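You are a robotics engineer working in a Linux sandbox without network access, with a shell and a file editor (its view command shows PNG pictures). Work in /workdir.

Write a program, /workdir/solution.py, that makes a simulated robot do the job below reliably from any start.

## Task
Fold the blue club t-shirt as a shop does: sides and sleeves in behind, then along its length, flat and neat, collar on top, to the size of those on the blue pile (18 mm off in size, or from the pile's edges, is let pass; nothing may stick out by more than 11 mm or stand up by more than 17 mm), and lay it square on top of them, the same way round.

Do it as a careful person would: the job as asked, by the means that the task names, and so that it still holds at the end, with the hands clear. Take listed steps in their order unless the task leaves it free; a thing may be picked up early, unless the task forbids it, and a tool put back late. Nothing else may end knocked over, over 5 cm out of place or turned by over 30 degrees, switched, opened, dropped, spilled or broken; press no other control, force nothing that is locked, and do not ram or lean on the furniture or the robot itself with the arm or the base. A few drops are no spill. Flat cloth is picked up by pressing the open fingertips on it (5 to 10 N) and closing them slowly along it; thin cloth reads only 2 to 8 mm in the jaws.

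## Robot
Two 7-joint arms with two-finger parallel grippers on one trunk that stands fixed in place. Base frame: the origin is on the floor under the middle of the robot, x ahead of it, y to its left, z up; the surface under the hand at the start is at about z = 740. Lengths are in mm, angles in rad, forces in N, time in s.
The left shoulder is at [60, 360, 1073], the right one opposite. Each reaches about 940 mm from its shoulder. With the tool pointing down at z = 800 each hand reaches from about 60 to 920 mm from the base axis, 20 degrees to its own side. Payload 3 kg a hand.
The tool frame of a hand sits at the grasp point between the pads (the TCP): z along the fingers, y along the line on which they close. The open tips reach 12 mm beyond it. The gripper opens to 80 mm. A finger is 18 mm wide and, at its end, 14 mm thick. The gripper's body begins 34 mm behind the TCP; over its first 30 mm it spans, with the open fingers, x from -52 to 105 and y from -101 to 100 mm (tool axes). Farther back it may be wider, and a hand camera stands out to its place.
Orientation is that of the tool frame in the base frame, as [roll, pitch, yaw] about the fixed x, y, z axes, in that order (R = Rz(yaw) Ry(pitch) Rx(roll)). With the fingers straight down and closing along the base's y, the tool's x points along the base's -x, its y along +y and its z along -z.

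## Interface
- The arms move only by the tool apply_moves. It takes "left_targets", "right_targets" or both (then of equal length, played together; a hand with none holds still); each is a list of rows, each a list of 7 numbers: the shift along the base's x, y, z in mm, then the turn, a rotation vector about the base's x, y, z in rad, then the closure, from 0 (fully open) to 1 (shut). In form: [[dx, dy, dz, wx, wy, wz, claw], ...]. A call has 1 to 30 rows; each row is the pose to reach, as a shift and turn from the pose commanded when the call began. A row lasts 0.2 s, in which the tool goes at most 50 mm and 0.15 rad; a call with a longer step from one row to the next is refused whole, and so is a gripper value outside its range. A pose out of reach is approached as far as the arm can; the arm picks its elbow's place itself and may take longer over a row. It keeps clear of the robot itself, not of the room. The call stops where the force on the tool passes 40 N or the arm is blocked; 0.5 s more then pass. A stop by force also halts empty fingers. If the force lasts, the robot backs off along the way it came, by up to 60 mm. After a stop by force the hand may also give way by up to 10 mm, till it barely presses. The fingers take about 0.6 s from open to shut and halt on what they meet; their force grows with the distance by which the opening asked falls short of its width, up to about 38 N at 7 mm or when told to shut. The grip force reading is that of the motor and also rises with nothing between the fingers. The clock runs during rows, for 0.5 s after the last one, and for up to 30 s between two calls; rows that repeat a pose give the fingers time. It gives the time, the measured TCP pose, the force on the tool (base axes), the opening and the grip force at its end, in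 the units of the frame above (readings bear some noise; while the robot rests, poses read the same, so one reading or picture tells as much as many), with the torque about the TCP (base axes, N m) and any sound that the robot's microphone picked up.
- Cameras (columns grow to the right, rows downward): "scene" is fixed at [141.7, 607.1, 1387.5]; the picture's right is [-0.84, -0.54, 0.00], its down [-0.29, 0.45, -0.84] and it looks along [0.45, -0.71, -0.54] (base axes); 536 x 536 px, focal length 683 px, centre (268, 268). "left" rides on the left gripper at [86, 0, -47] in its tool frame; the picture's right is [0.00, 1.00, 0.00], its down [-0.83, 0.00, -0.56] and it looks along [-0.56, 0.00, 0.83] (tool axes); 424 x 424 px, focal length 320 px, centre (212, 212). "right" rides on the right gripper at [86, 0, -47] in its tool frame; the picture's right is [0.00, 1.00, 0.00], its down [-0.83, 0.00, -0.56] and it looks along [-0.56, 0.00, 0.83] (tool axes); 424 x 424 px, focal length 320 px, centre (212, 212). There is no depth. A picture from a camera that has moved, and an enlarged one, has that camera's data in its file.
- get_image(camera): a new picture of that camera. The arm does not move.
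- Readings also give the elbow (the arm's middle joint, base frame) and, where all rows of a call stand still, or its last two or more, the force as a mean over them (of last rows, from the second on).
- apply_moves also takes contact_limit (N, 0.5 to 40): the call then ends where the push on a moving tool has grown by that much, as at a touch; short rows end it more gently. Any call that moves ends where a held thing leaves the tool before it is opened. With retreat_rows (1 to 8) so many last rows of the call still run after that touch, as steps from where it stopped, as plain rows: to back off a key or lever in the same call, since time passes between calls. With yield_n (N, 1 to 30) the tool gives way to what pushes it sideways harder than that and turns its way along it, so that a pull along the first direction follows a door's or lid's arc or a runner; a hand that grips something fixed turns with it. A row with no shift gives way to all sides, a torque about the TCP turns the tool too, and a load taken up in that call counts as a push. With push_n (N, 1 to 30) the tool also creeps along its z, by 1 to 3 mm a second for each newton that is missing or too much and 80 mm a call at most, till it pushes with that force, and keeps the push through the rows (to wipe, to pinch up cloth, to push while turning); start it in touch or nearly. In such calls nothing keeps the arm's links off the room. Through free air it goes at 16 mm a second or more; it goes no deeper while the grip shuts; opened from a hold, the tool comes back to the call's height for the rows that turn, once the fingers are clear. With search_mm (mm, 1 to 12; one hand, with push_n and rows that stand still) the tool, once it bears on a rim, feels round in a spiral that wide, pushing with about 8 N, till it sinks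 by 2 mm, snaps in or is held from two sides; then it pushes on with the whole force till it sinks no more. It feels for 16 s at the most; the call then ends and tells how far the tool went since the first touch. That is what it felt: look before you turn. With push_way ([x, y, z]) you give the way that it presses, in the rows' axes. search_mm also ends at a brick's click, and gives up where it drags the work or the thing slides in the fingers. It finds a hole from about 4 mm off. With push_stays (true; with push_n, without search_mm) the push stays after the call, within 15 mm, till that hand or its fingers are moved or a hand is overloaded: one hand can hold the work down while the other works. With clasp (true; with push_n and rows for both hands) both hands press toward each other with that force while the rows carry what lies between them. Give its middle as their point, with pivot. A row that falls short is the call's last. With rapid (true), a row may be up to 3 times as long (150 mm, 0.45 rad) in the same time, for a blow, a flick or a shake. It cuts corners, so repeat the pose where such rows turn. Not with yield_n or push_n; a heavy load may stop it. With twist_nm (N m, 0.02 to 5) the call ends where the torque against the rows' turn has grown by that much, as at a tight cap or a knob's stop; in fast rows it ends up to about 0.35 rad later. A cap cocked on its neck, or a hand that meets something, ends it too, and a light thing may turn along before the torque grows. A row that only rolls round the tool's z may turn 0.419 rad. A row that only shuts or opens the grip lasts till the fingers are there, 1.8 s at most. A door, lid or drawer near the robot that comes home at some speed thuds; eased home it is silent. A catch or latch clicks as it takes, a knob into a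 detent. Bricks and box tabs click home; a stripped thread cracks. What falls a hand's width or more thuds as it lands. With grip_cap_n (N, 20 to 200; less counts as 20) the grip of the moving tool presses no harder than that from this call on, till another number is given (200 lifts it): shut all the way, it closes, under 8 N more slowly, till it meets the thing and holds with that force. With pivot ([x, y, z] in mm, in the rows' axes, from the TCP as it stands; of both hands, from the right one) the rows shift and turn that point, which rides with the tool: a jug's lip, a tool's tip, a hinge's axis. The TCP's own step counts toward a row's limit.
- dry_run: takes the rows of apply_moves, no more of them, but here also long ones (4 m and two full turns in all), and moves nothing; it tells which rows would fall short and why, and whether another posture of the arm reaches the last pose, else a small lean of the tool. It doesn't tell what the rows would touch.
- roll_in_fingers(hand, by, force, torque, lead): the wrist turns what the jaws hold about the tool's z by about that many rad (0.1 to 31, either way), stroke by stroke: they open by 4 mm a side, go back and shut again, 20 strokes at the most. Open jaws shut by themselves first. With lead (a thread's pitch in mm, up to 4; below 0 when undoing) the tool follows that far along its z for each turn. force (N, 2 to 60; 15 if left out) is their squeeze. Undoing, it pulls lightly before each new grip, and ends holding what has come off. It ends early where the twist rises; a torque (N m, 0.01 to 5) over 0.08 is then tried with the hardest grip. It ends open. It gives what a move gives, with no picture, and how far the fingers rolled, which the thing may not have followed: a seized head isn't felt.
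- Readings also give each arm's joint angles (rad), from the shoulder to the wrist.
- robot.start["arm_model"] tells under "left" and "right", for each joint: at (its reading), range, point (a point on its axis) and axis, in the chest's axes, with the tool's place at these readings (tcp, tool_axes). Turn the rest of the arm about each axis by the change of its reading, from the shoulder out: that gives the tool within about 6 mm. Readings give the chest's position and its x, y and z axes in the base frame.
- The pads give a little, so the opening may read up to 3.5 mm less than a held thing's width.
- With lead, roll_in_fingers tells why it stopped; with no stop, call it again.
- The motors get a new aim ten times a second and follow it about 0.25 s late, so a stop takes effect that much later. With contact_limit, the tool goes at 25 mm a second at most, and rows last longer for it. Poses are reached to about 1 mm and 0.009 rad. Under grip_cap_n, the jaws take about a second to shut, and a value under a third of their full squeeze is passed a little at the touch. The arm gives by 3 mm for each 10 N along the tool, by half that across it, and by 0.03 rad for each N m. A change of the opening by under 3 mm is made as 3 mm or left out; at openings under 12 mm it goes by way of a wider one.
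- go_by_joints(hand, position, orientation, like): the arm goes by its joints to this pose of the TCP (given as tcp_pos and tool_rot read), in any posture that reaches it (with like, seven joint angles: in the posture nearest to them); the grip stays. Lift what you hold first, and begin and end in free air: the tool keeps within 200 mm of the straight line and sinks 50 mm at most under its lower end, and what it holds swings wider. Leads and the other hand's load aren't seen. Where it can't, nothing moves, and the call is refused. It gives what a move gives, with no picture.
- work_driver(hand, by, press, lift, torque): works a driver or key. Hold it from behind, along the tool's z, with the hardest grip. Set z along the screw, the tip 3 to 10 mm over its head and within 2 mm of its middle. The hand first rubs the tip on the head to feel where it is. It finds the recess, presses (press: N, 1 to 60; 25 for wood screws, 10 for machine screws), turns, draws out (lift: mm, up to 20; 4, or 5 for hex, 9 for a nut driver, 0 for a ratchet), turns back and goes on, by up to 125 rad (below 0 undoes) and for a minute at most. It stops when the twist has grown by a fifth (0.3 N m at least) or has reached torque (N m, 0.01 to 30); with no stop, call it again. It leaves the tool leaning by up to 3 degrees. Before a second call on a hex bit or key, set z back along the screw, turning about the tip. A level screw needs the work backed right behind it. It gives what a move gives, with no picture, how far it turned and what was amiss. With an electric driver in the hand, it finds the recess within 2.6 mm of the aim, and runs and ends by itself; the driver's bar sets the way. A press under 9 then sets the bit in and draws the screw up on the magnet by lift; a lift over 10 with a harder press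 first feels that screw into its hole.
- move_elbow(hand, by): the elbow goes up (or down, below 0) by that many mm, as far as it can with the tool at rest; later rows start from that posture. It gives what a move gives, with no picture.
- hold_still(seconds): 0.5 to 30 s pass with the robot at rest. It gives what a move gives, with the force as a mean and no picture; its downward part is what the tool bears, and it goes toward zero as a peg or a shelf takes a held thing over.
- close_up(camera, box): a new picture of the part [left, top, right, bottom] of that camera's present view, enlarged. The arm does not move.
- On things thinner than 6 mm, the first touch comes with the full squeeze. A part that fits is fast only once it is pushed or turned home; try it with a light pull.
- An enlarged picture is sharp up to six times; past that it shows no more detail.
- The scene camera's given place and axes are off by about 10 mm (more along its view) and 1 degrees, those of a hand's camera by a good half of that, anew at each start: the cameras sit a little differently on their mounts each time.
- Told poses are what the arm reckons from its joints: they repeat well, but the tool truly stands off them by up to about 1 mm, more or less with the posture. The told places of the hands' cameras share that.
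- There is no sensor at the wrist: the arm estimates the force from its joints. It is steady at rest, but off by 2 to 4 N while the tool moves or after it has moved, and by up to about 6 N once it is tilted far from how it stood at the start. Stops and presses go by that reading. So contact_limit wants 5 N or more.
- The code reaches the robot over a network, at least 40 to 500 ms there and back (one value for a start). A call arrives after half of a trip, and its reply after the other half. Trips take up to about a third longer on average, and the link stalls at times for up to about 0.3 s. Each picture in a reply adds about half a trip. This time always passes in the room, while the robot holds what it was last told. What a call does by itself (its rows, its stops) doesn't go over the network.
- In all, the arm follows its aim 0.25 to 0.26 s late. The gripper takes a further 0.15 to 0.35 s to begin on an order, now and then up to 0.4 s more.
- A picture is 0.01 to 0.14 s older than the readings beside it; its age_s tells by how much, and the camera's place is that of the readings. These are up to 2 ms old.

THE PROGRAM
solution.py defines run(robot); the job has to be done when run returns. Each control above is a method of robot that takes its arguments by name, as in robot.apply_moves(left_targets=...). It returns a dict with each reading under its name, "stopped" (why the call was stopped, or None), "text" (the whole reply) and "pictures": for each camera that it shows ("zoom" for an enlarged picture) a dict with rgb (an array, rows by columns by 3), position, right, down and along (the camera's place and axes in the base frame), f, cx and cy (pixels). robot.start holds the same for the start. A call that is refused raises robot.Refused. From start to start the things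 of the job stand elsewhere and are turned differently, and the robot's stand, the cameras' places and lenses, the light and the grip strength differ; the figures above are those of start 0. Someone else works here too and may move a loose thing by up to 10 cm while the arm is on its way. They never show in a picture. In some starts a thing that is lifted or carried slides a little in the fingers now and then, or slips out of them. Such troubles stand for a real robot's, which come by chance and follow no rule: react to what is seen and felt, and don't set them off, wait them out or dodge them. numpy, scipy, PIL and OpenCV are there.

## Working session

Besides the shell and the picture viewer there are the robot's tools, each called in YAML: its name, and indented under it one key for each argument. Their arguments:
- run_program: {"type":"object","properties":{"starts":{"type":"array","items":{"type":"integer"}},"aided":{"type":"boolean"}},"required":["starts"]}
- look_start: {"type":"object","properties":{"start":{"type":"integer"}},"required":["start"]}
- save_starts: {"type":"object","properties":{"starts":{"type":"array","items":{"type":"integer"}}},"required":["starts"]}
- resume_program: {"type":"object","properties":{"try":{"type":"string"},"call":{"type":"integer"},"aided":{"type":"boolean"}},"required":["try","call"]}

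Start 0 reads:
time: 0.0
left_tcp_pos: [534.6, 333.7, 1023.5]
left_tool_rot: [-3.141, 0.0, -3.14]
left_force: [0.0, 0.0, 0.0]
left_wrist_torque: [0.0, 0.0, 0.0]
left_gripper_width: 80.0
left_gripper_force: 0.1
left_joint angles: [-0.003, -0.157, 0.059, 2.381, 0.012, 0.918, 0.047]
left_elbow: [92.0, 354.9, 1398.0]
right_tcp_pos: [574.9, -138.1, 1055.9]
right_tool_rot: [3.141, 0.0, -3.14]
right_force: [0.0, 0.0, 0.0]
right_wrist_torque: [0.0, 0.0, 0.0]
right_gripper_width: 80.0
right_gripper_force: 0.0
right_joint angles: [0.326, 0.052, 0.082, 2.044, -0.003, 1.045, 0.408]
right_elbow: [152.1, -322.0, 1384.2]
chest position: [-0.0, 0.2, 1072.9]
chest axes: [[1.0, 0.0004, 0.0], [-0.0004, 1.0, 0.0], [0.0, 0.0, 1.0]]
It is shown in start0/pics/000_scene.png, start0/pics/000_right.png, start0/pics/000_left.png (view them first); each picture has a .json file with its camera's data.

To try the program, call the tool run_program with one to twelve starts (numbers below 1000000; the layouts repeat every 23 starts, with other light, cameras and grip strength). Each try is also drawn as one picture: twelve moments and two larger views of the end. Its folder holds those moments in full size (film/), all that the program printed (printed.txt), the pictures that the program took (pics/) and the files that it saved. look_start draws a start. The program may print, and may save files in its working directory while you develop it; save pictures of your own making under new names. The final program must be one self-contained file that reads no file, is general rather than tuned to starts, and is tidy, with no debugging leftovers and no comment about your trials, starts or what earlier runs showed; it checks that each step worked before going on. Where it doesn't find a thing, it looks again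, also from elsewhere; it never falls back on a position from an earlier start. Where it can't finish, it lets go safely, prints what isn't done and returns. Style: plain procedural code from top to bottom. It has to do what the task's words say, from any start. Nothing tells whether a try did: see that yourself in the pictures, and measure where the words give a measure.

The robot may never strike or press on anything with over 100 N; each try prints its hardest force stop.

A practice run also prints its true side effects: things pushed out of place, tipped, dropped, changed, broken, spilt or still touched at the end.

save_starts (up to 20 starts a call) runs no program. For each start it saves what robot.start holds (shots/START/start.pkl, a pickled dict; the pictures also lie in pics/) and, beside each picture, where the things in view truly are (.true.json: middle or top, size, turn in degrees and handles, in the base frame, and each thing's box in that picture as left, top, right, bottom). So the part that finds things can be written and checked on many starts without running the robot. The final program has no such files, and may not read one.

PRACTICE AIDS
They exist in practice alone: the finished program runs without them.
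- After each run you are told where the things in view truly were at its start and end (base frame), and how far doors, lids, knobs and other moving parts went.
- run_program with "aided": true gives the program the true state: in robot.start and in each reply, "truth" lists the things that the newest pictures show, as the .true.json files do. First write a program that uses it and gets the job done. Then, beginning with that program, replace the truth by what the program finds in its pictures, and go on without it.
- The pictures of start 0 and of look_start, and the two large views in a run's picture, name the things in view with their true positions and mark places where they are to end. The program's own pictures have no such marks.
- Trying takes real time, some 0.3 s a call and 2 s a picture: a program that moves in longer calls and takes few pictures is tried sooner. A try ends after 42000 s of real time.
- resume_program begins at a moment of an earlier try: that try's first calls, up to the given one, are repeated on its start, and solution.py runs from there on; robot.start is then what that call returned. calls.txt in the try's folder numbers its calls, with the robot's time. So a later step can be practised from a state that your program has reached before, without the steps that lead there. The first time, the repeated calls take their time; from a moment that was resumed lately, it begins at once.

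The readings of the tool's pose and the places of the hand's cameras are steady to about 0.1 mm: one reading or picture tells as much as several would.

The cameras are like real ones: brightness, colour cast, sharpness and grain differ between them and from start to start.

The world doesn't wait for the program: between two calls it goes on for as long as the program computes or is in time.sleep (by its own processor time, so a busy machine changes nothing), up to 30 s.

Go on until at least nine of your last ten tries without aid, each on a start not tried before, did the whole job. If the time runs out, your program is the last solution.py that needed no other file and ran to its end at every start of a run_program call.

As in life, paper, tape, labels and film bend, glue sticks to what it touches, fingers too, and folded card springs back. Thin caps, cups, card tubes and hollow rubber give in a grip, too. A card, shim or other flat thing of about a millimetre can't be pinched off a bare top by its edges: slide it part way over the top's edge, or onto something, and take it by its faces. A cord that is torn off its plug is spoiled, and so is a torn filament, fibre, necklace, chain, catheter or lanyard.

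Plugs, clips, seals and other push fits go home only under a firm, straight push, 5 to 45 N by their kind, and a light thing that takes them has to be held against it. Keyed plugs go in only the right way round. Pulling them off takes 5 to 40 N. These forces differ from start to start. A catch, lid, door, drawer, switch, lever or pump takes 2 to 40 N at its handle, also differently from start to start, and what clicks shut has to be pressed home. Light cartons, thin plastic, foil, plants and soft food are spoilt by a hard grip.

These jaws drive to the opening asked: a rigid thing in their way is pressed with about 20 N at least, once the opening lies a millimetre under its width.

```bash
cd /workdir; ls -laR . | head -50; for f in start0/pics/*.json; do echo $f; cat $f; echo; done; nproc; free -g; python3 --version
```

```text
.:
total 16
drwxr-xr-x  4 agent agent 4096 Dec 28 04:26 .
drwxr-xr-x 22 root  root  4096 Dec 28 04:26 ..
drwxr-xr-x  2 agent agent 4096 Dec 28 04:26 pics
drwxr-xr-x  3 agent agent 4096 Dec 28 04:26 start0

./pics:
total 8
drwxr-xr-x 2 agent agent 4096 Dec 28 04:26 .
drwxr-xr-x 4 agent agent 4096 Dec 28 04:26 ..

./start0:
total 12
drwxr-xr-x 3 agent agent 4096 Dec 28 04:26 .
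drwxr-xr-x 4 agent agent 4096 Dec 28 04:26 ..
drwxr-xr-x 2 agent agent 4096 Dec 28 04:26 pics

./start0/pics:
total 820
drwxr-xr-x 2 agent agent   4096 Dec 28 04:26 .
drwxr-xr-x 3 agent agent   4096 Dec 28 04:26 ..
-rw-r--r-- 1 agent agent    192 Jan  1  1970 000_left.json
-rw-r--r-- 1 agent agent 187357 Jan  1  1970 000_left.png
-rw-r--r-- 1 agent agent    192 Jan  1  1970 000_right.json
-rw-r--r-- 1 agent agent 193535 Jan  1  1970 000_right.png
-rw-r--r-- 1 agent agent    197 Jan  1  1970 000_scene.json
-rw-r--r-- 1 agent agent 431304 Jan  1  1970 000_scene.png
start0/pics/000_left.json
{"position": [448.7, 335.2, 1070.8], "right": [-0.0013, 1.0, -0.0008], "down": [0.827, 0.0015, 0.5621], "along": [0.5621, 0.0001, -0.827], "f": 319.6, "cx": 212.0, "cy": 212.0, "age_s": 0.106}
start0/pics/000_right.json
{"position": [489.2, -138.6, 1103.2], "right": [-0.0014, 1.0, -0.0], "down": [0.8274, 0.0011, 0.5616], "along": [0.5616, 0.0008, -0.8274], "f": 319.6, "cx": 212.0, "cy": 212.0, "age_s": 0.116}
start0/pics/000_scene.json
{"position": [141.7, 607.1, 1387.5], "right": [-0.8421, -0.5393, 0.0], "down": [-0.2909, 0.4542, -0.8421], "along": [0.4541, -0.7091, -0.5393], "f": 683.3, "cx": 268.0, "cy": 268.0, "age_s": 0.104}
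2
               total        used        free      shared  buff/cache   available
Mem:               3           0           3           0           0           3
Swap:              0           0           0
Python 3.13.15
```

View /workdir/start0/pics/000_scene.png

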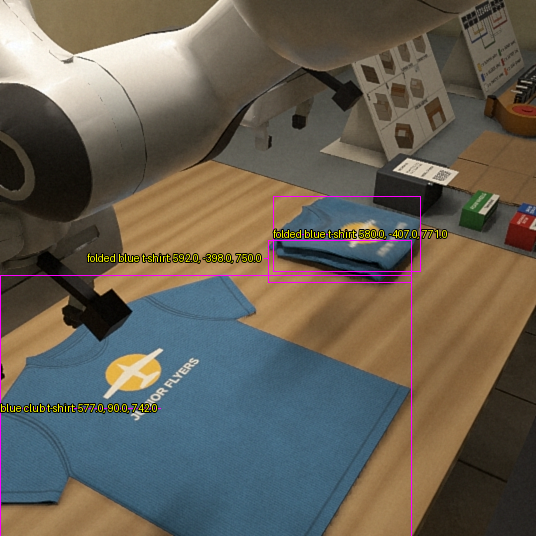

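View /workdir/start0/pics/000_right.png

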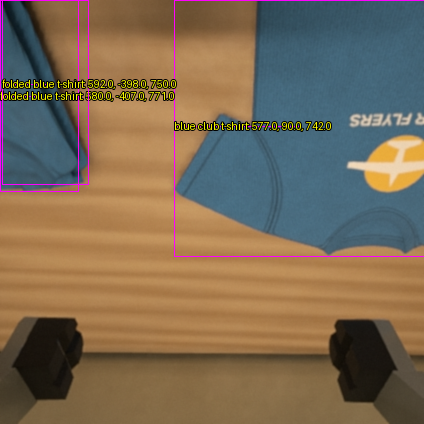

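View /workdir/start0/pics/000_left.png

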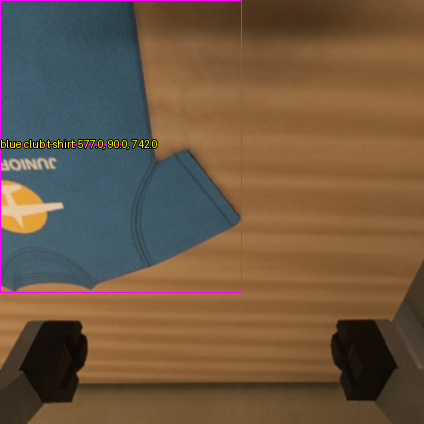

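save_starts:
  starts: [0,1,2,3,4,5,6,7,8,9,10,11,12,13,14,15,16,17,18,19]

```text
shots/0: start.pkl, pics/000_scene.true.json, pics/000_right.true.json, pics/000_left.true.json
shots/1: start.pkl, pics/000_scene.true.json, pics/000_right.true.json, pics/000_left.true.json
shots/2: start.pkl, pics/000_scene.true.json, pics/000_right.true.json, pics/000_left.true.json
shots/3: start.pkl, pics/000_scene.true.json, pics/000_right.true.json, pics/000_left.true.json
shots/4: start.pkl, pics/000_scene.true.json, pics/000_right.true.json, pics/000_left.true.json
shots/5: start.pkl, pics/000_scene.true.json, pics/000_right.true.json, pics/000_left.true.json
shots/6: start.pkl, pics/000_scene.true.json, pics/000_right.true.json, pics/000_left.true.json
shots/7: start.pkl, pics/000_scene.true.json, pics/000_right.true.json, pics/000_left.true.json
shots/8: start.pkl, pics/000_scene.true.json, pics/000_right.true.json, pics/000_left.true.json
shots/9: start.pkl, pics/000_scene.true.json, pics/000_right.true.json, pics/000_left.true.json
shots/10: start.pkl, pics/000_scene.true.json, pics/000_right.true.json, pics/000_left.true.json
shots/11: start.pkl, pics/000_scene.true.json, pics/000_right.true.json, pics/000_left.true.json
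shots/12: start.pkl, pics/000_scene.true.json, pics/000_right.true.json, pics/000_left.true.json
shots/13: start.pkl, pics/000_scene.true.json, pics/000_right.true.json, pics/000_left.true.json
shots/14: start.pkl, pics/000_scene.true.json, pics/000_right.true.json, pics/000_left.true.json
shots/15: start.pkl, pics/000_scene.true.json, pics/000_right.true.json, pics/000_left.true.json
shots/16: start.pkl, pics/000_scene.true.json, pics/000_right.true.json, pics/000_left.true.json
shots/17: start.pkl, pics/000_scene.true.json, pics/000_right.true.json, pics/000_left.true.json
shots/18: start.pkl, pics/000_scene.true.json, pics/000_right.true.json, pics/000_left.true.json
shots/19: start.pkl, pics/000_scene.true.json, pics/000_right.true.json, pics/000_left.true.json
```

look_start:
  start: 1

```text
time: 0.0
left_tcp_pos: [634.9, 270.9, 1077.1]
left_tool_rot: [3.142, 0.0, -3.141]
left_force: [0.0, 0.0, 0.0]
left_wrist_torque: [0.0, 0.0, 0.0]
left_gripper_width: 80.0
left_gripper_force: 0.0
left_joint angles: [0.093, 0.096, 0.065, 1.93, -0.007, 1.114, 0.159]
left_elbow: [171.1, 344.0, 1379.7]
right_tcp_pos: [616.5, -202.5, 1051.4]
right_tool_rot: [3.142, -0.002, 3.141]
right_force: [0.0, 0.0, 0.0]
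right_wrist_torque: [0.0, 0.0, 0.0]
right_gripper_width: 80.0
right_gripper_force: 0.1
right_joint angles: [0.194, 0.11, 0.086, 1.983, -0.01, 1.051, 0.284]
right_elbow: [173.0, -330.9, 1378.0]
chest position: [0.0, -0.1, 1073.0]
chest axes: [[1.0, 0.0, 0.0], [0.0, 1.0, 0.0], [0.0, 0.0, 1.0]]
pictures: runs/002_start1/pics/000_scene.png, runs/002_start1/pics/000_right.png, runs/002_start1/pics/000_left.png
```

save_starts:
  starts: [20,21,22]

```text
shots/20: start.pkl, pics/000_scene.true.json, pics/000_right.true.json, pics/000_left.true.json
shots/21: start.pkl, pics/000_scene.true.json, pics/000_right.true.json, pics/000_left.true.json
shots/22: start.pkl, pics/000_scene.true.json, pics/000_right.true.json, pics/000_left.true.json
```

```bash
cd /workdir; ls shots/0 shots/0/pics; cat shots/0/pics/000_scene.true.json; echo; python3 -c "
import pickle
d=pickle.load(open('shots/0/start.pkl','rb'))
for k,v in d.items():
    if k!='pictures': print(k, v)
print({k:list(v.keys()) for k,v in d['pictures'].items()})
"
```

```text
shots/0:
pics
start.pkl

shots/0/pics:
000_left.json
000_left.png
000_left.true.json
000_right.json
000_right.png
000_right.true.json
000_scene.json
000_scene.png
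000_scene.true.json
{"time_s": 0.0, "things": [{"name": "blue club t-shirt", "centre": [577.0, 90.0, 742.0], "corners": [[311.0, 263.0, 742.0], [324.0, -102.0, 743.0], [713.0, -180.0, 743.0], [694.0, 368.0, 743.0]], "top_z": 747.0, "own_corners": [[311.0, 263.0, 742.0], [324.0, -102.0, 743.0], [713.0, -180.0, 743.0], [694.0, 368.0, 743.0]], "lies_open": 1.0, "neck": [801.0, 97.0, 742.0], "box": [0, 275, 411, 536]}, {"name": "folded blue t-shirt", "centre": [580.0, -407.0, 771.0], "size": [215.0, 244.0, 21.0], "yaw": -84.0, "tilt": 0, "foot_top_z": [761.0, 781.0], "box": [273, 196, 420, 271]}, {"name": "folded blue t-shirt", "centre": [592.0, -398.0, 750.0], "size": [215.0, 244.0, 21.0], "yaw": -87.0, "tilt": 0, "foot_top_z": [738.0, 762.0], "box": [268, 240, 411, 282]}]}
stopped None
text time: 0.0
left_tcp_pos: [534.6, 333.7, 1023.5]
left_tool_rot: [-3.141, 0.0, -3.14]
left_force: [0.0, 0.0, 0.0]
left_wrist_torque: [0.0, 0.0, 0.0]
left_gripper_width: 80.0
left_gripper_force: 0.1
left_joint angles: [-0.003, -0.157, 0.059, 2.381, 0.012, 0.918, 0.047]
left_elbow: [92.0, 354.9, 1398.0]
right_tcp_pos: [574.9, -138.1, 1055.9]
right_tool_rot: [3.141, 0.0, -3.14]
right_force: [0.0, 0.0, 0.0]
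right_wrist_torque: [0.0, 0.0, 0.0]
right_gripper_width: 80.0
right_gripper_force: 0.0
right_joint angles: [0.326, 0.052, 0.082, 2.044, -0.003, 1.045, 0.408]
right_elbow: [152.1, -322.0, 1384.2]
chest position: [-0.0, 0.2, 1072.9]
chest axes: [[1.0, 0.0004, 0.0], [-0.0004, 1.0, 0.0], [0.0, 0.0, 1.0]]
time 0.0
left_tcp_pos [534.6, 333.7, 1023.5]
left_tool_rot [-3.141, 0.0, -3.14]
left_force [0.0, 0.0, 0.0]
left_wrist_torque [0.0, 0.0, 0.0]
left_gripper_width 80.0
left_gripper_force 0.1
left_joint angles [-0.003, -0.157, 0.059, 2.381, 0.012, 0.918, 0.047]
left_elbow [92.0, 354.9, 1398.0]
right_tcp_pos [574.9, -138.1, 1055.9]
right_tool_rot [3.141, 0.0, -3.14]
right_force [0.0, 0.0, 0.0]
right_wrist_torque [0.0, 0.0, 0.0]
right_gripper_width 80.0
right_gripper_force 0.0
right_joint angles [0.326, 0.052, 0.082, 2.044, -0.003, 1.045, 0.408]
right_elbow [152.1, -322.0, 1384.2]
chest position [-0.0, 0.2, 1072.9]
chest axes [[1.0, 0.0004, 0.0], [-0.0004, 1.0, 0.0], [0.0, 0.0, 1.0]]
arm_model {'left': {'at': [-0.00436, -0.15691, 0.05864, 2.37993, 0.01152, 0.91804, 0.0473], 'range': [[-2.86234, 2.86234], [-1.72788, 1.72788], [-2.86234, 2.86234], [0.10472, 3.03687], [-2.86234, 2.86234], [-0.57596, 3.12414], [-3.64774, 2.07694]], 'point': [[60.0, 360.0, 0.0], [60.0, 360.0, 0.0], [10.6, 359.8, 312.1], [92.0, 355.3, 325.0], [446.8, 337.8, 157.4], [446.8, 337.8, 157.4], [534.7, 333.7, 50.4]], 'axis': [[0.0, 0.0, -1.0], [-0.0043, 1.0, 0.0], [0.1563, 0.0007, -0.9877], [0.0537, 0.9985, 0.0092], [-0.7937, 0.0371, 0.6071], [0.0467, 0.9989, 0.0001], [-0.0004, 0.0, 1.0]], 'slides': [False, False, False, False, False, False, False], 'tcp': [534.8, 333.7, -49.6], 'tool_axes': [[-1.0, -0.0006, -0.0004], [-0.0006, 1.0, 0.0], [0.0004, 0.0, -1.0]]}, 'right': {'at': [0.32568, 0.05288, 0.08151, 2.04326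, -0.00419, 1.04545, 0.40876], 'range': [[-2.86234, 2.86234], [-1.72788, 1.72788], [-2.86234, 2.86234], [0.10472, 3.03687], [-2.86234, 2.86234], [-0.57596, 3.12414], [-3.64774, 2.07694]], 'point': [[60.0, -360.0, 0.0], [60.0, -360.0, 0.0], [75.8, -354.7, 315.6], [151.4, -322.0, 311.2], [494.3, -173.6, 190.1], [494.3, -173.6, 190.1], [575.0, -138.5, 83.1]], 'axis': [[0.0, 0.0, 1.0], [-0.32, 0.9474, 0.0], [0.05, 0.0169, 0.9986], [-0.396, 0.9182, 0.0043], [0.7937, 0.3446, -0.5013], [-0.3979, 0.9174, 0.0007], [-0.0002, 0.0007, -1.0]], 'slides': [False, False, False, False, False, False, False], 'tcp': [575.0, -138.4, -16.9], 'tool_axes': [[-1.0, -0.0005, 0.0002], [-0.0005, 1.0, 0.0007], [-0.0002, 0.0007, -1.0]]}}
{'scene': ['position', 'right', 'down', 'along', 'f', 'cx', 'cy', 'age_s', 'rgb'], 'right': ['position', 'right', 'down', 'along', 'f', 'cx', 'cy', 'age_s', 'rgb'], 'left': ['position', 'right', 'down', 'along', 'f', 'cx', 'cy', 'age_s', 'rgb']}
```

```bash
cd /workdir; python3 -c "
import pickle, json, numpy as np
from PIL import Image
ims=[]
for s in range(23):
    d=pickle.load(open(f'shots/{s}/start.pkl','rb'))
    t={}
    for c in ['scene','left','right']:
        for th in json.load(open(f'shots/{s}/pics/000_{c}.true.json'))['things']:
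            t[(th['name'],tuple(th['centre']))]=th
    print(s, d['left_tcp_pos'], d['right_tcp_pos'], d['chest position'], d['pictures']['scene']['position'])
    for th in t.values():
        th=dict(th); th.pop('box'); 
        if th.get('own_corners')==th.get('corners'): th.pop('own_corners',None)
        print('   ',list(th.values()))
    ims.append(Image.fromarray(d['pictures']['scene']['rgb']).resize((400,400)))
for k in range(2):
    W=Image.new('RGB',(1600,1200))
    for i,im in enumerate(ims[k*12:k*12+12]): W.paste(im,((i%4)*400,(i//4)*400))
    W.save(f'/tmp/m{k}.png')
"
```

```text
0 [534.6, 333.7, 1023.5] [574.9, -138.1, 1055.9] [-0.0, 0.2, 1072.9] [ 141.7  607.1 1387.5]
    ['blue club t-shirt', [577.0, 90.0, 742.0], [[311.0, 263.0, 742.0], [324.0, -102.0, 743.0], [713.0, -180.0, 743.0], [694.0, 368.0, 743.0]], 747.0, 1.0, [801.0, 97.0, 742.0]]
    ['folded blue t-shirt', [580.0, -407.0, 771.0], [215.0, 244.0, 21.0], -84.0, 0, [761.0, 781.0]]
    ['folded blue t-shirt', [592.0, -398.0, 750.0], [215.0, 244.0, 21.0], -87.0, 0, [738.0, 762.0]]
1 [634.9, 270.9, 1077.1] [616.5, -202.5, 1051.4] [0.0, -0.1, 1073.0] [ 144.7  624.2 1314.3]
    ['blue club t-shirt', [507.0, -2.0, 742.0], [[239.0, -172.0, 743.0], [620.0, -283.0, 743.0], [647.0, 265.0, 743.0], [257.0, 192.0, 742.0]], 747.0, [[257.0, 192.0, 742.0], [239.0, -172.0, 743.0], [620.0, -283.0, 743.0], [647.0, 265.0, 743.0]], 1.0, [731.0, -13.0, 742.0]]
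    ['folded blue t-shirt', [717.0, -397.0, 771.0], [215.0, 244.0, 21.0], -65.0, 0, [761.0, 781.0]]
    ['folded blue t-shirt', [725.0, -388.0, 750.0], [215.0, 244.0, 21.0], -68.0, 0, [738.0, 762.0]]
2 [637.8, 219.0, 1018.2] [610.2, -242.1, 973.7] [0.0, -0.0, 1073.0] [ 921.8  -53.3 1497.9]
    ['blue club t-shirt', [510.0, 39.0, 742.0], [[241.0, 208.0, 742.0], [260.0, -157.0, 743.0], [651.0, -229.0, 743.0], [623.0, 319.0, 743.0]], 748.0, 1.0, [734.0, 50.0, 742.0]]
    ['folded blue t-shirt', [714.0, -428.0, 771.0], [215.0, 244.0, 21.0], -90.0, 0, [761.0, 781.0]]
    ['folded blue t-shirt', [723.0, -425.0, 750.0], [215.0, 244.0, 21.0], -93.0, 0, [738.0, 762.0]]
3 [480.4, 69.5, 1045.0] [473.3, -405.4, 999.8] [0.2, -0.0, 1073.0] [ 961.5   -4.6 1327.1]
    ['blue club t-shirt', [531.0, -52.0, 742.0], [[247.0, 91.0, 742.0], [301.0, -270.0, 743.0], [697.0, -305.0, 743.0], [616.0, 238.0, 743.0]], 748.0, 1.0, [753.0, -19.0, 742.0]]
    ['folded blue t-shirt', [555.0, -565.0, 771.0], [215.0, 244.0, 21.0], -75.0, 0, [761.0, 781.0]]
    ['folded blue t-shirt', [565.0, -552.0, 750.0], [215.0, 244.0, 21.0], -78.0, 0, [738.0, 762.0]]
4 [456.2, 243.9, 1071.1] [658.5, -200.1, 985.5] [-0.0, -0.2, 1073.0] [ 940.9   81.3 1477.2]
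    ['blue club t-shirt', [557.0, 49.0, 742.0], [[272.0, -91.0, 743.0], [639.0, -242.0, 743.0], [725.0, 300.0, 743.0], [329.0, 269.0, 742.0]], 749.0, [[329.0, 269.0, 742.0], [272.0, -91.0, 743.0], [639.0, -242.0, 743.0], [725.0, 300.0, 743.0]], 1.0, [778.0, 14.0, 742.0]]
    ['folded blue t-shirt', [525.0, -415.0, 771.0], [215.0, 244.0, 21.0], -85.0, 0, [761.0, 781.0]]
    ['folded blue t-shirt', [537.0, -408.0, 750.0], [215.0, 244.0, 21.0], -88.0, 0, [738.0, 762.0]]
5 [434.0, 320.6, 1043.7] [566.8, -185.9, 1012.3] [0.0, -0.1, 1073.1] [ 819.1  255.2 1514.6]
    ['blue club t-shirt', [584.0, 133.0, 742.0], [[277.0, 211.0, 742.0], [407.0, -130.0, 743.0], [801.0, -78.0, 743.0], [605.0, 435.0, 743.0]], 747.0, 1.0, [794.0, 213.0, 742.0]]
    ['folded blue t-shirt', [655.0, -333.0, 771.0], [215.0, 244.0, 21.0], -93.0, 0, [761.0, 781.0]]
    ['folded blue t-shirt', [664.0, -333.0, 750.0], [215.0, 244.0, 21.0], -96.0, 0, [738.0, 762.0]]
6 [603.6, 210.0, 1018.3] [487.0, -260.7, 1058.4] [0.2, 0.0, 1073.1] [ 901.7  -95.  1488.8]
    ['blue club t-shirt', [513.0, -98.0, 742.0], [[258.0, 91.0, 742.0], [249.0, -274.0, 743.0], [633.0, -376.0, 743.0], [647.0, 173.0, 743.0]], 747.0, 1.0, [737.0, -104.0, 742.0]]
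    ['folded blue t-shirt', [545.0, -524.0, 771.0], [215.0, 244.0, 21.0], -82.0, 0, [761.0, 781.0]]
    ['folded blue t-shirt', [557.0, -513.0, 750.0], [215.0, 244.0, 21.0], -84.0, 0, [738.0, 762.0]]
7 [497.9, 160.7, 1010.9] [509.3, -274.2, 1024.7] [-0.0, 0.0, 1072.8] [ 332.8 -669.9 1248. ]
    ['blue club t-shirt', [547.0, 45.0, 742.0], [[254.0, -78.0, 743.0], [612.0, -250.0, 743.0], [729.0, 286.0, 743.0], [332.0, 279.0, 742.0]], 747.0, [[332.0, 279.0, 742.0], [254.0, -78.0, 743.0], [612.0, -250.0, 743.0], [729.0, 286.0, 743.0]], 1.0, [766.0, -2.0, 742.0]]
    ['folded blue t-shirt', [603.0, -425.0, 771.0], [215.0, 244.0, 21.0], -98.0, 0, [761.0, 781.0]]
    ['folded blue t-shirt', [613.0, -429.0, 750.0], [215.0, 244.0, 21.0], -100.0, 0, [738.0, 762.0]]
8 [553.7, 164.8, 1067.1] [501.2, -216.3, 997.9] [-0.0, -0.1, 1072.9] [ 839.4   94.1 1478.4]
    ['blue club t-shirt', [531.0, 40.0, 742.0], [[263.0, 210.0, 742.0], [280.0, -154.0, 743.0], [671.0, -228.0, 743.0], [645.0, 321.0, 743.0]], 748.0, 1.0, [755.0, 51.0, 742.0]]
    ['folded blue t-shirt', [595.0, -447.0, 771.0], [215.0, 244.0, 21.0], -81.0, 0, [761.0, 781.0]]
    ['folded blue t-shirt', [606.0, -435.0, 750.0], [215.0, 244.0, 21.0], -83.0, 0, [738.0, 762.0]]
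9 [631.9, 124.6, 1048.5] [501.2, -416.6, 1040.6] [0.0, 0.0, 1073.1] [ 964.4 -570.1 1334.8]
    ['blue club t-shirt', [538.0, -84.0, 742.0], [[262.0, -241.0, 743.0], [639.0, -369.0, 743.0], [690.0, 178.0, 743.0], [297.0, 122.0, 742.0]], 747.0, [[297.0, 122.0, 742.0], [262.0, -241.0, 743.0], [639.0, -369.0, 743.0], [690.0, 178.0, 743.0]], 1.0, [761.0, -105.0, 742.0]]
    ['folded blue t-shirt', [677.0, -556.0, 771.0], [215.0, 244.0, 21.0], -73.0, 0, [761.0, 781.0]]
    ['folded blue t-shirt', [687.0, -543.0, 750.0], [215.0, 244.0, 21.0], -76.0, 0, [738.0, 762.0]]
10 [558.4, 222.0, 1056.0] [517.0, -273.7, 996.6] [0.1, 0.0, 1073.1] [1002.5   18.6 1401.7]
    ['blue club t-shirt', [556.0, -2.0, 742.0], [[290.0, 170.0, 742.0], [303.0, -194.0, 743.0], [693.0, -272.0, 743.0], [673.0, 276.0, 743.0]], 748.0, 1.0, [780.0, 6.0, 742.0]]
    ['folded blue t-shirt', [550.0, -425.0, 771.0], [215.0, 244.0, 21.0], -99.0, 0, [761.0, 781.0]]
    ['folded blue t-shirt', [559.0, -430.0, 750.0], [215.0, 244.0, 21.0], -102.0, 0, [738.0, 762.0]]
11 [562.7, 117.0, 1018.5] [458.6, -273.2, 985.6] [-0.0, -0.1, 1072.8] [ 903.2   -6.7 1413.5]
    ['blue club t-shirt', [555.0, -63.0, 742.0], [[268.0, -198.0, 743.0], [633.0, -355.0, 743.0], [727.0, 185.0, 743.0], [330.0, 161.0, 742.0]], 748.0, [[330.0, 161.0, 742.0], [268.0, -198.0, 743.0], [633.0, -355.0, 743.0], [727.0, 185.0, 743.0]], 1.0, [776.0, -102.0, 742.0]]
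    ['folded blue t-shirt', [565.0, -496.0, 771.0], [215.0, 244.0, 21.0], -91.0, 0, [761.0, 781.0]]
    ['folded blue t-shirt', [574.0, -493.0, 750.0], [215.0, 244.0, 21.0], -93.0, 0, [738.0, 762.0]]
12 [570.2, 205.5, 1005.6] [481.1, -183.5, 987.0] [-0.2, 0.1, 1072.9] [ 931.1   75.1 1386.2]
    ['blue club t-shirt', [535.0, 58.0, 742.0], [[249.0, -81.0, 743.0], [616.0, -234.0, 743.0], [704.0, 308.0, 743.0], [308.0, 279.0, 742.0]], 748.0, [[308.0, 279.0, 742.0], [249.0, -81.0, 743.0], [616.0, -234.0, 743.0], [704.0, 308.0, 743.0]], 1.0, [756.0, 22.0, 742.0]]
    ['folded blue t-shirt', [697.0, -452.0, 771.0], [215.0, 244.0, 21.0], -66.0, 0, [761.0, 781.0]]
    ['folded blue t-shirt', [704.0, -443.0, 750.0], [215.0, 244.0, 21.0], -69.0, 0, [738.0, 762.0]]
13 [582.2, 130.3, 1017.4] [556.3, -272.7, 1036.0] [-0.1, -0.0, 1073.1] [ 825.5 -305.9 1454. ]
    ['blue club t-shirt', [576.0, -71.0, 742.0], [[300.0, 86.0, 742.0], [335.0, -277.0, 743.0], [729.0, -332.0, 743.0], [676.0, 214.0, 743.0]], 748.0, 1.0, [799.0, -49.0, 742.0]]
    ['folded blue t-shirt', [645.0, -511.0, 771.0], [215.0, 244.0, 21.0], -81.0, 0, [761.0, 781.0]]
    ['folded blue t-shirt', [657.0, -499.0, 750.0], [215.0, 244.0, 21.0], -84.0, 0, [738.0, 762.0]]
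14 [531.2, 221.2, 1061.7] [566.2, -326.0, 1004.1] [-0.1, 0.1, 1072.7] [ 955.9  244.4 1371.3]
    ['blue club t-shirt', [552.0, -4.0, 742.0], [[283.0, 164.0, 742.0], [303.0, -201.0, 743.0], [694.0, -271.0, 743.0], [664.0, 277.0, 743.0]], 748.0, 1.0, [776.0, 8.0, 742.0]]
    ['folded blue t-shirt', [679.0, -449.0, 771.0], [215.0, 244.0, 21.0], -101.0, 0, [761.0, 781.0]]
    ['folded blue t-shirt', [689.0, -453.0, 750.0], [215.0, 244.0, 21.0], -103.0, 0, [738.0, 762.0]]
15 [533.7, 150.5, 1068.8] [457.8, -265.5, 1078.9] [-0.1, 0.2, 1073.0] [ 797.2 -305.8 1470. ]
    ['blue club t-shirt', [544.0, -20.0, 742.0], [[264.0, 131.0, 742.0], [308.0, -232.0, 743.0], [703.0, -277.0, 743.0], [637.0, 268.0, 743.0]], 747.0, 1.0, [766.0, 7.0, 742.0]]
    ['folded blue t-shirt', [676.0, -491.0, 771.0], [215.0, 244.0, 21.0], -97.0, 0, [761.0, 781.0]]
16 [548.0, 281.9, 994.8] [500.9, -121.7, 976.0] [-0.1, -0.2, 1072.8] [ 819.  -164.6 1417.6]
    ['blue club t-shirt', [525.0, 3.0, 742.0], [[260.0, 177.0, 742.0], [271.0, -187.0, 743.0], [660.0, -267.0, 743.0], [643.0, 282.0, 743.0]], 747.0, 1.0, [749.0, 10.0, 742.0]]
    ['folded blue t-shirt', [697.0, -410.0, 771.0], [215.0, 244.0, 21.0], -87.0, 0, [761.0, 781.0]]
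    ['folded blue t-shirt', [707.0, -403.0, 750.0], [215.0, 244.0, 21.0], -89.0, 0, [738.0, 762.0]]
17 [506.2, 305.7, 1053.3] [619.0, -259.1, 986.3] [-0.1, 0.1, 1072.9] [ 163.   646.  1281.9]
    ['blue club t-shirt', [544.0, 9.0, 742.0], [[277.0, 180.0, 742.0], [292.0, -184.0, 743.0], [682.0, -260.0, 743.0], [660.0, 288.0, 743.0]], 748.0, 1.0, [768.0, 18.0, 742.0]]
    ['folded blue t-shirt', [665.0, -410.0, 771.0], [215.0, 244.0, 21.0], -100.0, 0, [761.0, 781.0]]
    ['folded blue t-shirt', [675.0, -415.0, 750.0], [215.0, 244.0, 21.0], -102.0, 0, [738.0, 762.0]]Traceback (most recent call last):
  File "<string>", line 13, in <module>
    th=dict(th); th.pop('box');
                 ~~~~~~^^^^^^^
KeyError: 'box'
```

View /tmp/m0.png

```text
The path /tmp/m0.png does not exist. Please provide a valid path.
```

View /tmp/m1.png

```text
The path /tmp/m1.png does not exist. Please provide a valid path.
```

```bash
cd /workdir; python3 -c "
import pickle, json, numpy as np
from PIL import Image
ims=[]
for s in range(23):
    d=pickle.load(open(f'shots/{s}/start.pkl','rb'))
    t={}
    for c in ['scene','left','right']:
        for th in json.load(open(f'shots/{s}/pics/000_{c}.true.json'))['things']:
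            t[(th['name'],tuple(th['centre']))]=th
    if s>=17:
      print(s, d['left_tcp_pos'], d['right_tcp_pos'], d['pictures']['scene']['position'])
      for th in t.values():
        th=dict(th); th.pop('box',None); th.pop('corners',None)
        print('   ',list(th.values()))
    ims.append(Image.fromarray(d['pictures']['scene']['rgb']).resize((400,400)))
for k in range(2):
    W=Image.new('RGB',(1600,1200))
    for i,im in enumerate(ims[k*12:k*12+12]): W.paste(im,((i%4)*400,(i//4)*400))
    W.save(f'/tmp/m{k}.png')
"
```

```text
17 [506.2, 305.7, 1053.3] [619.0, -259.1, 986.3] [ 163.   646.  1281.9]
    ['blue club t-shirt', [544.0, 9.0, 742.0], 748.0, [[277.0, 180.0, 742.0], [292.0, -184.0, 743.0], [682.0, -260.0, 743.0], [660.0, 288.0, 743.0]], 1.0, [768.0, 18.0, 742.0]]
    ['folded blue t-shirt', [665.0, -410.0, 771.0], [215.0, 244.0, 21.0], -100.0, 0, [761.0, 781.0]]
    ['folded blue t-shirt', [675.0, -415.0, 750.0], [215.0, 244.0, 21.0], -102.0, 0, [738.0, 762.0]]
    ['address label', [530.0, -650.0, 815.0], [76.0, 114.0, 0.0], -90.0, 0, [814.0, 816.0]]
    ['label feeder', [556.0, -650.0, 777.0], [120.0, 118.0, 75.0], -90.0, 0, [740.0, 815.0]]
18 [652.1, 153.3, 986.9] [507.4, -404.7, 994.0] [ 189.6  281.5 1523. ]
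    ['blue club t-shirt', [539.0, -72.0, 742.0], 747.0, [[253.0, 65.0, 742.0], [313.0, -295.0, 743.0], [709.0, -322.0, 743.0], [619.0, 219.0, 743.0]], 1.0, [760.0, -35.0, 742.0]]
    ['folded blue t-shirt', [564.0, -547.0, 771.0], [215.0, 244.0, 21.0], -102.0, 0, [761.0, 781.0]]
    ['folded blue t-shirt', [573.0, -550.0, 750.0], [215.0, 244.0, 21.0], -104.0, 0, [738.0, 762.0]]
    ['address label', [530.0, -800.0, 815.0], [76.0, 114.0, 0.0], -90.0, 0, [814.0, 816.0]]
19 [463.8, 292.8, 1078.5] [529.1, -116.0, 1081.0] [ 799.2 -137.4 1481.2]
    ['blue club t-shirt', [532.0, 142.0, 742.0], 747.0, [[273.0, 326.0, 742.0], [271.0, -39.0, 743.0], [657.0, -133.0, 743.0], [661.0, 416.0, 743.0]], 1.0, [756.0, 141.0, 742.0]]
    ['folded blue t-shirt', [593.0, -384.0, 771.0], [215.0, 244.0, 21.0], -86.0, 0, [761.0, 781.0]]
    ['folded blue t-shirt', [604.0, -377.0, 750.0], [215.0, 244.0, 21.0], -89.0, 0, [738.0, 762.0]]
20 [580.8, 290.5, 1006.7] [599.0, -246.5, 1015.4] [ 928.8 -141.3 1477.1]
    ['blue club t-shirt', [538.0, 29.0, 742.0], 747.0, [[313.0, 253.0, 742.0], [251.0, -106.0, 743.0], [616.0, -263.0, 743.0], [710.0, 278.0, 743.0]], 1.0, [759.0, -9.0, 742.0]]
    ['folded blue t-shirt', [655.0, -451.0, 771.0], [215.0, 244.0, 21.0], -80.0, 0, [761.0, 781.0]]
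    ['folded blue t-shirt', [666.0, -439.0, 750.0], [215.0, 244.0, 21.0], -83.0, 0, [738.0, 762.0]]
21 [598.9, 237.8, 1007.6] [517.8, -315.2, 1082.1] [ 978.1  373.3 1294.1]
    ['blue club t-shirt', [572.0, -89.0, 742.0], 748.0, [[313.0, 94.0, 742.0], [312.0, -271.0, 743.0], [698.0, -364.0, 743.0], [699.0, 185.0, 743.0]], 1.0, [796.0, -89.0, 742.0]]
    ['folded blue t-shirt', [703.0, -525.0, 771.0], [215.0, 244.0, 21.0], -85.0, 0, [761.0, 781.0]]
    ['folded blue t-shirt', [715.0, -517.0, 750.0], [215.0, 244.0, 21.0], -88.0, 0, [738.0, 762.0]]
22 [549.6, 136.4, 1067.6] [493.2, -284.2, 1068.7] [ 260.2  475.8 1333.5]
    ['blue club t-shirt', [579.0, -81.0, 742.0], 747.0, [[336.0, 124.0, 742.0], [304.0, -239.0, 743.0], [681.0, -365.0, 743.0], [730.0, 182.0, 743.0]], 1.0, [802.0, -100.0, 742.0]]
    ['folded blue t-shirt', [617.0, -561.0, 771.0], [215.0, 244.0, 21.0], -83.0, 0, [761.0, 781.0]]
    ['folded blue t-shirt', [629.0, -551.0, 750.0], [215.0, 244.0, 21.0], -86.0, 0, [738.0, 762.0]]
```

View /tmp/m0.png

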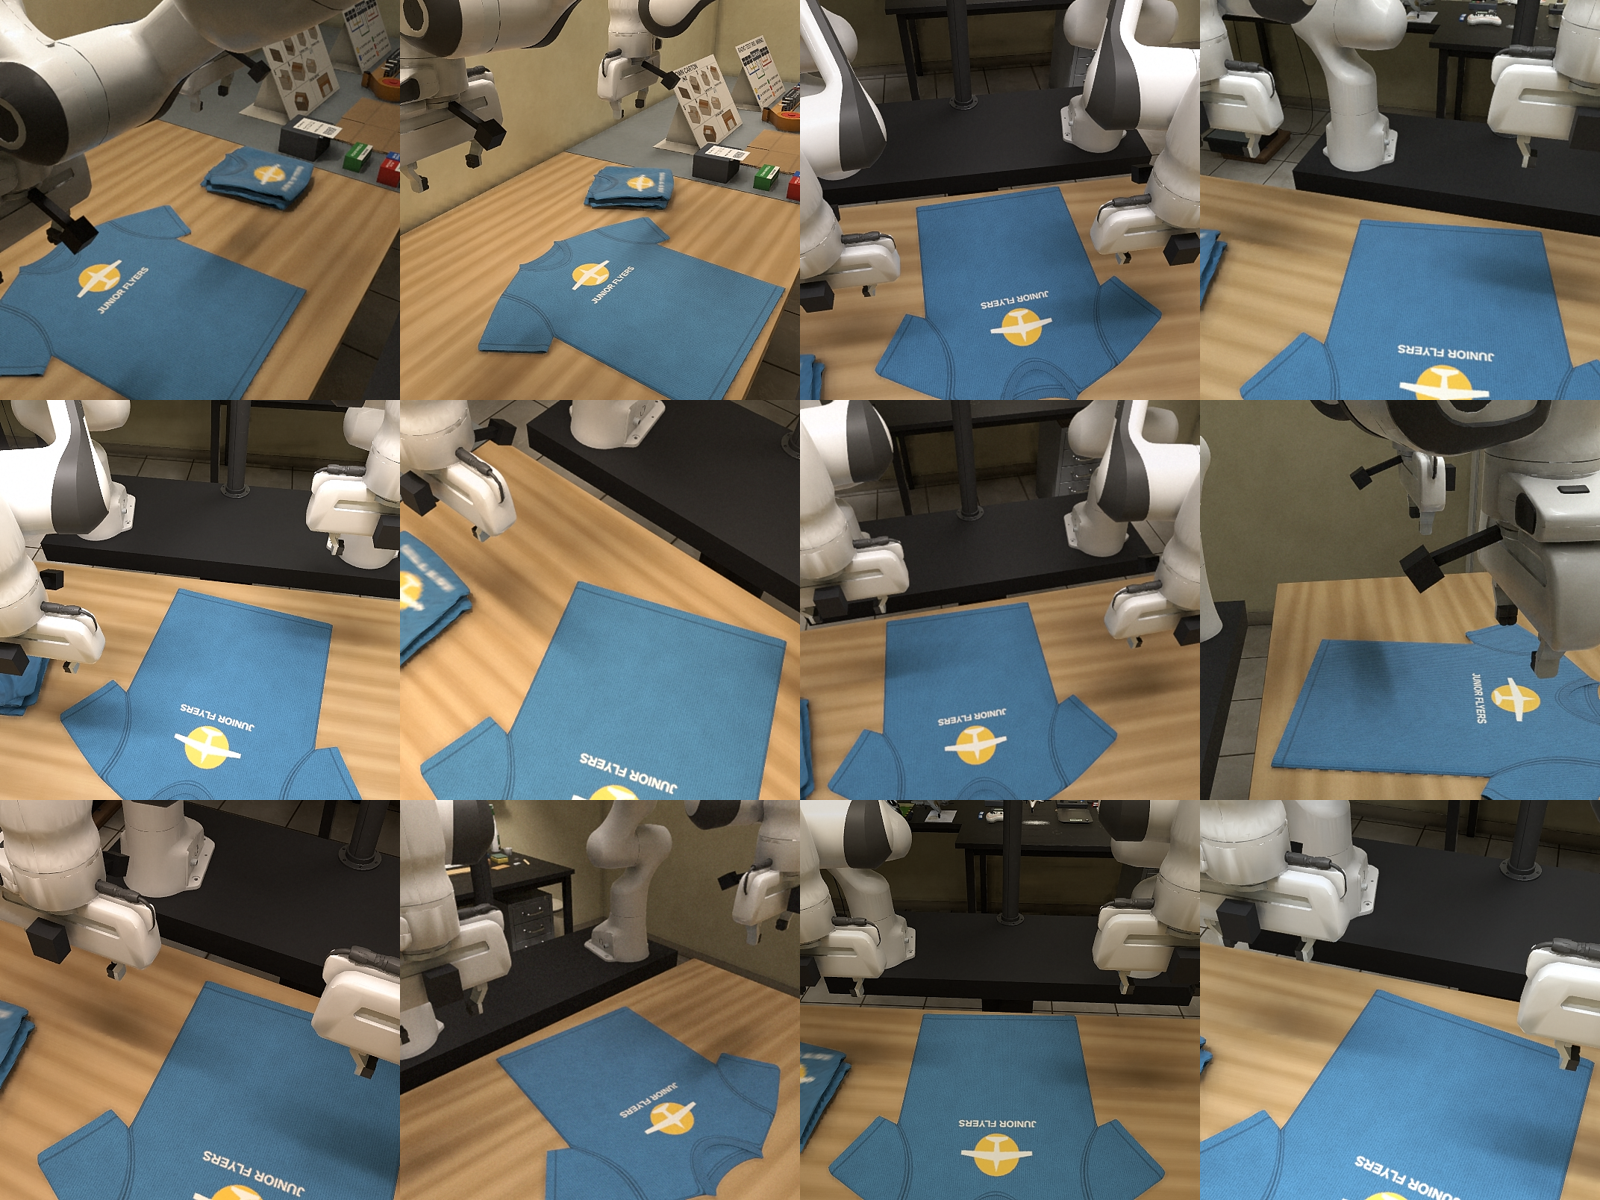

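View /tmp/m1.png

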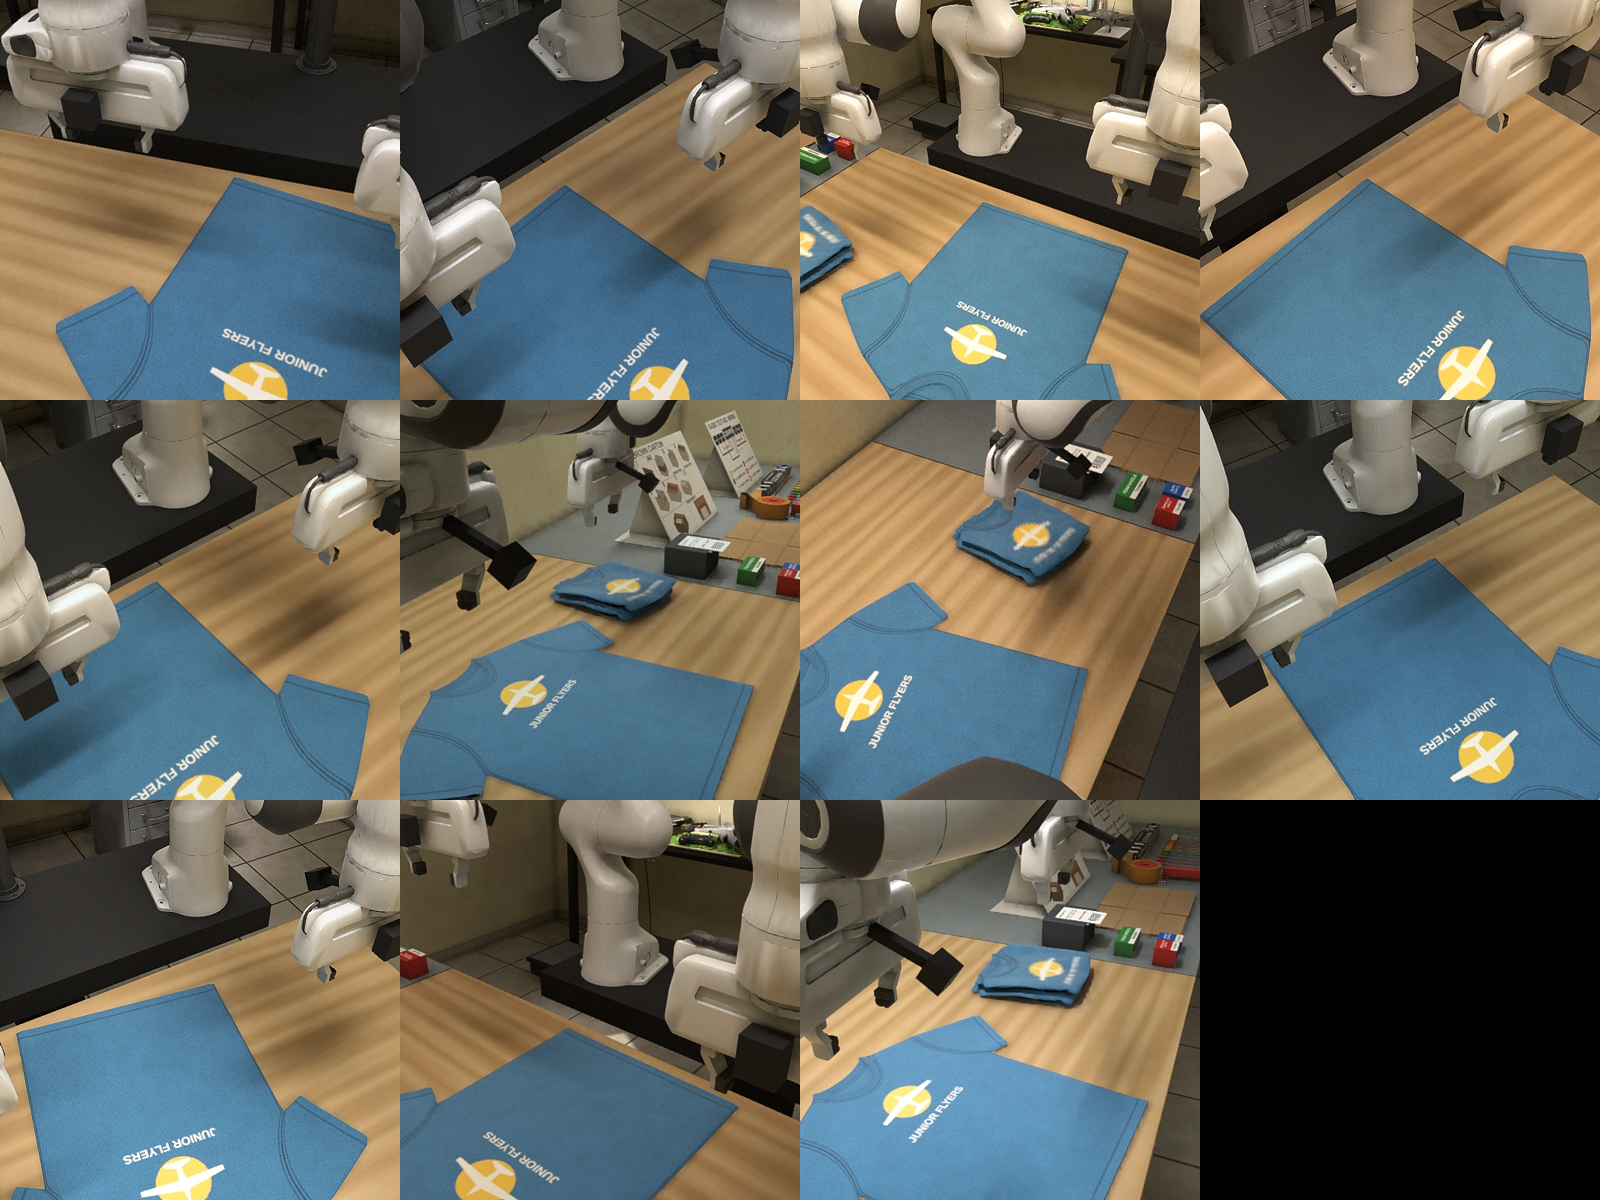

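```bash
mkdir -p /workdir/dev; cd /workdir/dev; cat > lib.py <<'EOF'
import time
import pickle
import numpy as np
import cv2
from scipy.spatial.transform import Rotation as Rot

HANDS = ('left', 'right')
DOWN = Rot.from_matrix([[-1, 0, 0], [0, 1, 0], [0, 0, -1]])
S = {}


def ori(yaw=0.0, pitch=0.0, roll=0.0):
    """yaw about z; pitch>0 points the fingers back toward the robot; degrees"""
    return Rot.from_euler('z', yaw, degrees=True) * Rot.from_euler('y', pitch, degrees=True) * Rot.from_euler('x', roll, degrees=True) * DOWN


def note(rep):
    S['last'] = rep
    for h in HANDS:
        if h + '_tcp_pos' in rep:
            S[h + 'p'] = np.array(rep[h + '_tcp_pos'], float)
            S[h + 'r'] = Rot.from_euler('xyz', rep[h + '_tool_rot'])
    return rep


def init(robot):
    S['robot'] = robot
    S['t0'] = time.time()
    note(robot.start)
    for h in HANDS:
        S[h + 'c'] = float(np.clip(1 - robot.start[h + '_gripper_width'] / 80, 0, 1))
        if robot.start[h + '_gripper_width'] < 20 and robot.start[h + '_gripper_force'] > 5:
            S[h + 'c'] = 1.0


def show(tag=''):
    r = S['last']
    print(f"[{tag}] t={r.get('time')} real={time.time()-S['t0']:.0f} stop={r.get('stopped')} pics={list(r.get('pictures', {}))}")
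    for h in HANDS:
        print('    ', h, r.get(h + '_tcp_pos'), 'F', r.get(h + '_force'), 'w', r.get(h + '_gripper_width'), r.get(h + '_gripper_force'))
    for t in r.get('truth', []) or []:
        if isinstance(t, dict) and 'club' in t.get('name', ''):
            print('    ', {k: v for k, v in t.items() if k not in ('box', 'name', 'corners')})


def move(left=None, right=None, step=40.0, turn=0.12, **kw):
    """each: list of (pos, rot, claw) waypoints (None keeps)"""
    ways = {h: w for h, w in zip(HANDS, (left, right)) if w is not None}
    ways = {h: ([w] if isinstance(w, tuple) else w) for h, w in ways.items()}
    n = len(next(iter(ways.values())))
    cur = {h: (S[h + 'p'], S[h + 'r'], S[h + 'c']) for h in ways}
    base = dict(cur)
    poses = {h: [] for h in ways}
    for i in range(n):
        nxt = {}
        k = 1
        for h in ways:
            p, r, c = ways[h][i]
            nxt[h] = (cur[h][0] if p is None else np.array(p, float), cur[h][1] if r is None else r, cur[h][2] if c is None else c)
            k = max(k, int(np.ceil(np.linalg.norm(nxt[h][0] - cur[h][0]) / step - 1e-6)), int(np.ceil((nxt[h][1] * cur[h][1].inv()).magnitude() / turn - 1e-6)))
        for h in ways:
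            rv = (nxt[h][1] * cur[h][1].inv()).as_rotvec()
            for j in range(1, k + 1):
                a = j / k
                poses[h].append((cur[h][0] + a * (nxt[h][0] - cur[h][0]), Rot.from_rotvec(a * rv) * cur[h][1], cur[h][2] + a * (nxt[h][2] - cur[h][2])))
        cur = nxt
    total = len(next(iter(poses.values())))
    for a in range(0, total, 30):
        args = {}
        for h in ways:
            args[h + '_targets'] = [[*map(float, p - base[h][0]), *map(float, (r * base[h][1].inv()).as_rotvec()), float(np.clip(c, 0, 1))] for p, r, c in poses[h][a:a + 30]]
            base[h] = poses[h][min(a + 29, total - 1)]
            S[h + 'c'] = base[h][2]
        rep = note(S['robot'].apply_moves(**args, **kw))
        if rep['stopped']:
            break
    return rep


def snap(cam, name):
    rep = S['robot'].get_image(camera=cam)
    pic = rep['pictures'][cam]
    pickle.dump(pic, open(f'{name}.pkl', 'wb'))
    return pic
EOF
cat > mk.sh <<'EOF'
#!/bin/bash
cat /workdir/dev/lib.py "$@" > /workdir/solution.py
python3 -m py_compile /workdir/solution.py
EOF
chmod +x mk.sh
cat > e1.py <<'EOF'

def run(robot):
    init(robot)
    show('start')
    print(robot.start.keys())
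    move(left=((480, 200, 1200), ori(0, 30), 0), right=((480, -300, 1200), ori(0, 30), 0))
    show('view')
    print(S['last']['text'])
    snap('left', 'L0'); snap('right', 'R0')
    show('snapped')
    # pinch the shoulders
    L = np.array([775, 97 + 130, 0.]); R = np.array([783, 97 - 130, 0.])
    move(left=(L + [0, 0, 770], ori(0), 0.5), right=(R + [0, 0, 770], ori(0), 0.5))
    show('above')
    move(left=(L + [0, 0, 745], None, None), right=(R + [0, 0, 745], None, None), step=3, contact_limit=5)
    show('touch')
    move(left=[(None, None, None)] * 5, right=[(None, None, None)] * 5, push_n=7)
    show('push')
    print(S['last']['text'])
    move(left=[(None, None, c) for c in np.linspace(0.55, 1, 10)], right=[(None, None, c) for c in np.linspace(0.55, 1, 10)], push_n=7)
    show('closed')
    print(S['last']['text'])
    move(left=(L + [-10, 0, 850], None, None), right=(R + [-10, 0, 850], None, None), step=20)
    show('lifted')
    snap('left', 'L1'); snap('scene', 'S1')
    move(left=(L + [-200, 0, 1270], None, None), right=(R + [-200, 0, 1270], None, None), step=30)
    show('lifted2')
    snap('left', 'L2'); snap('scene', 'S2')
EOF
./mk.sh e1.py
```

```text
(no output)
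```

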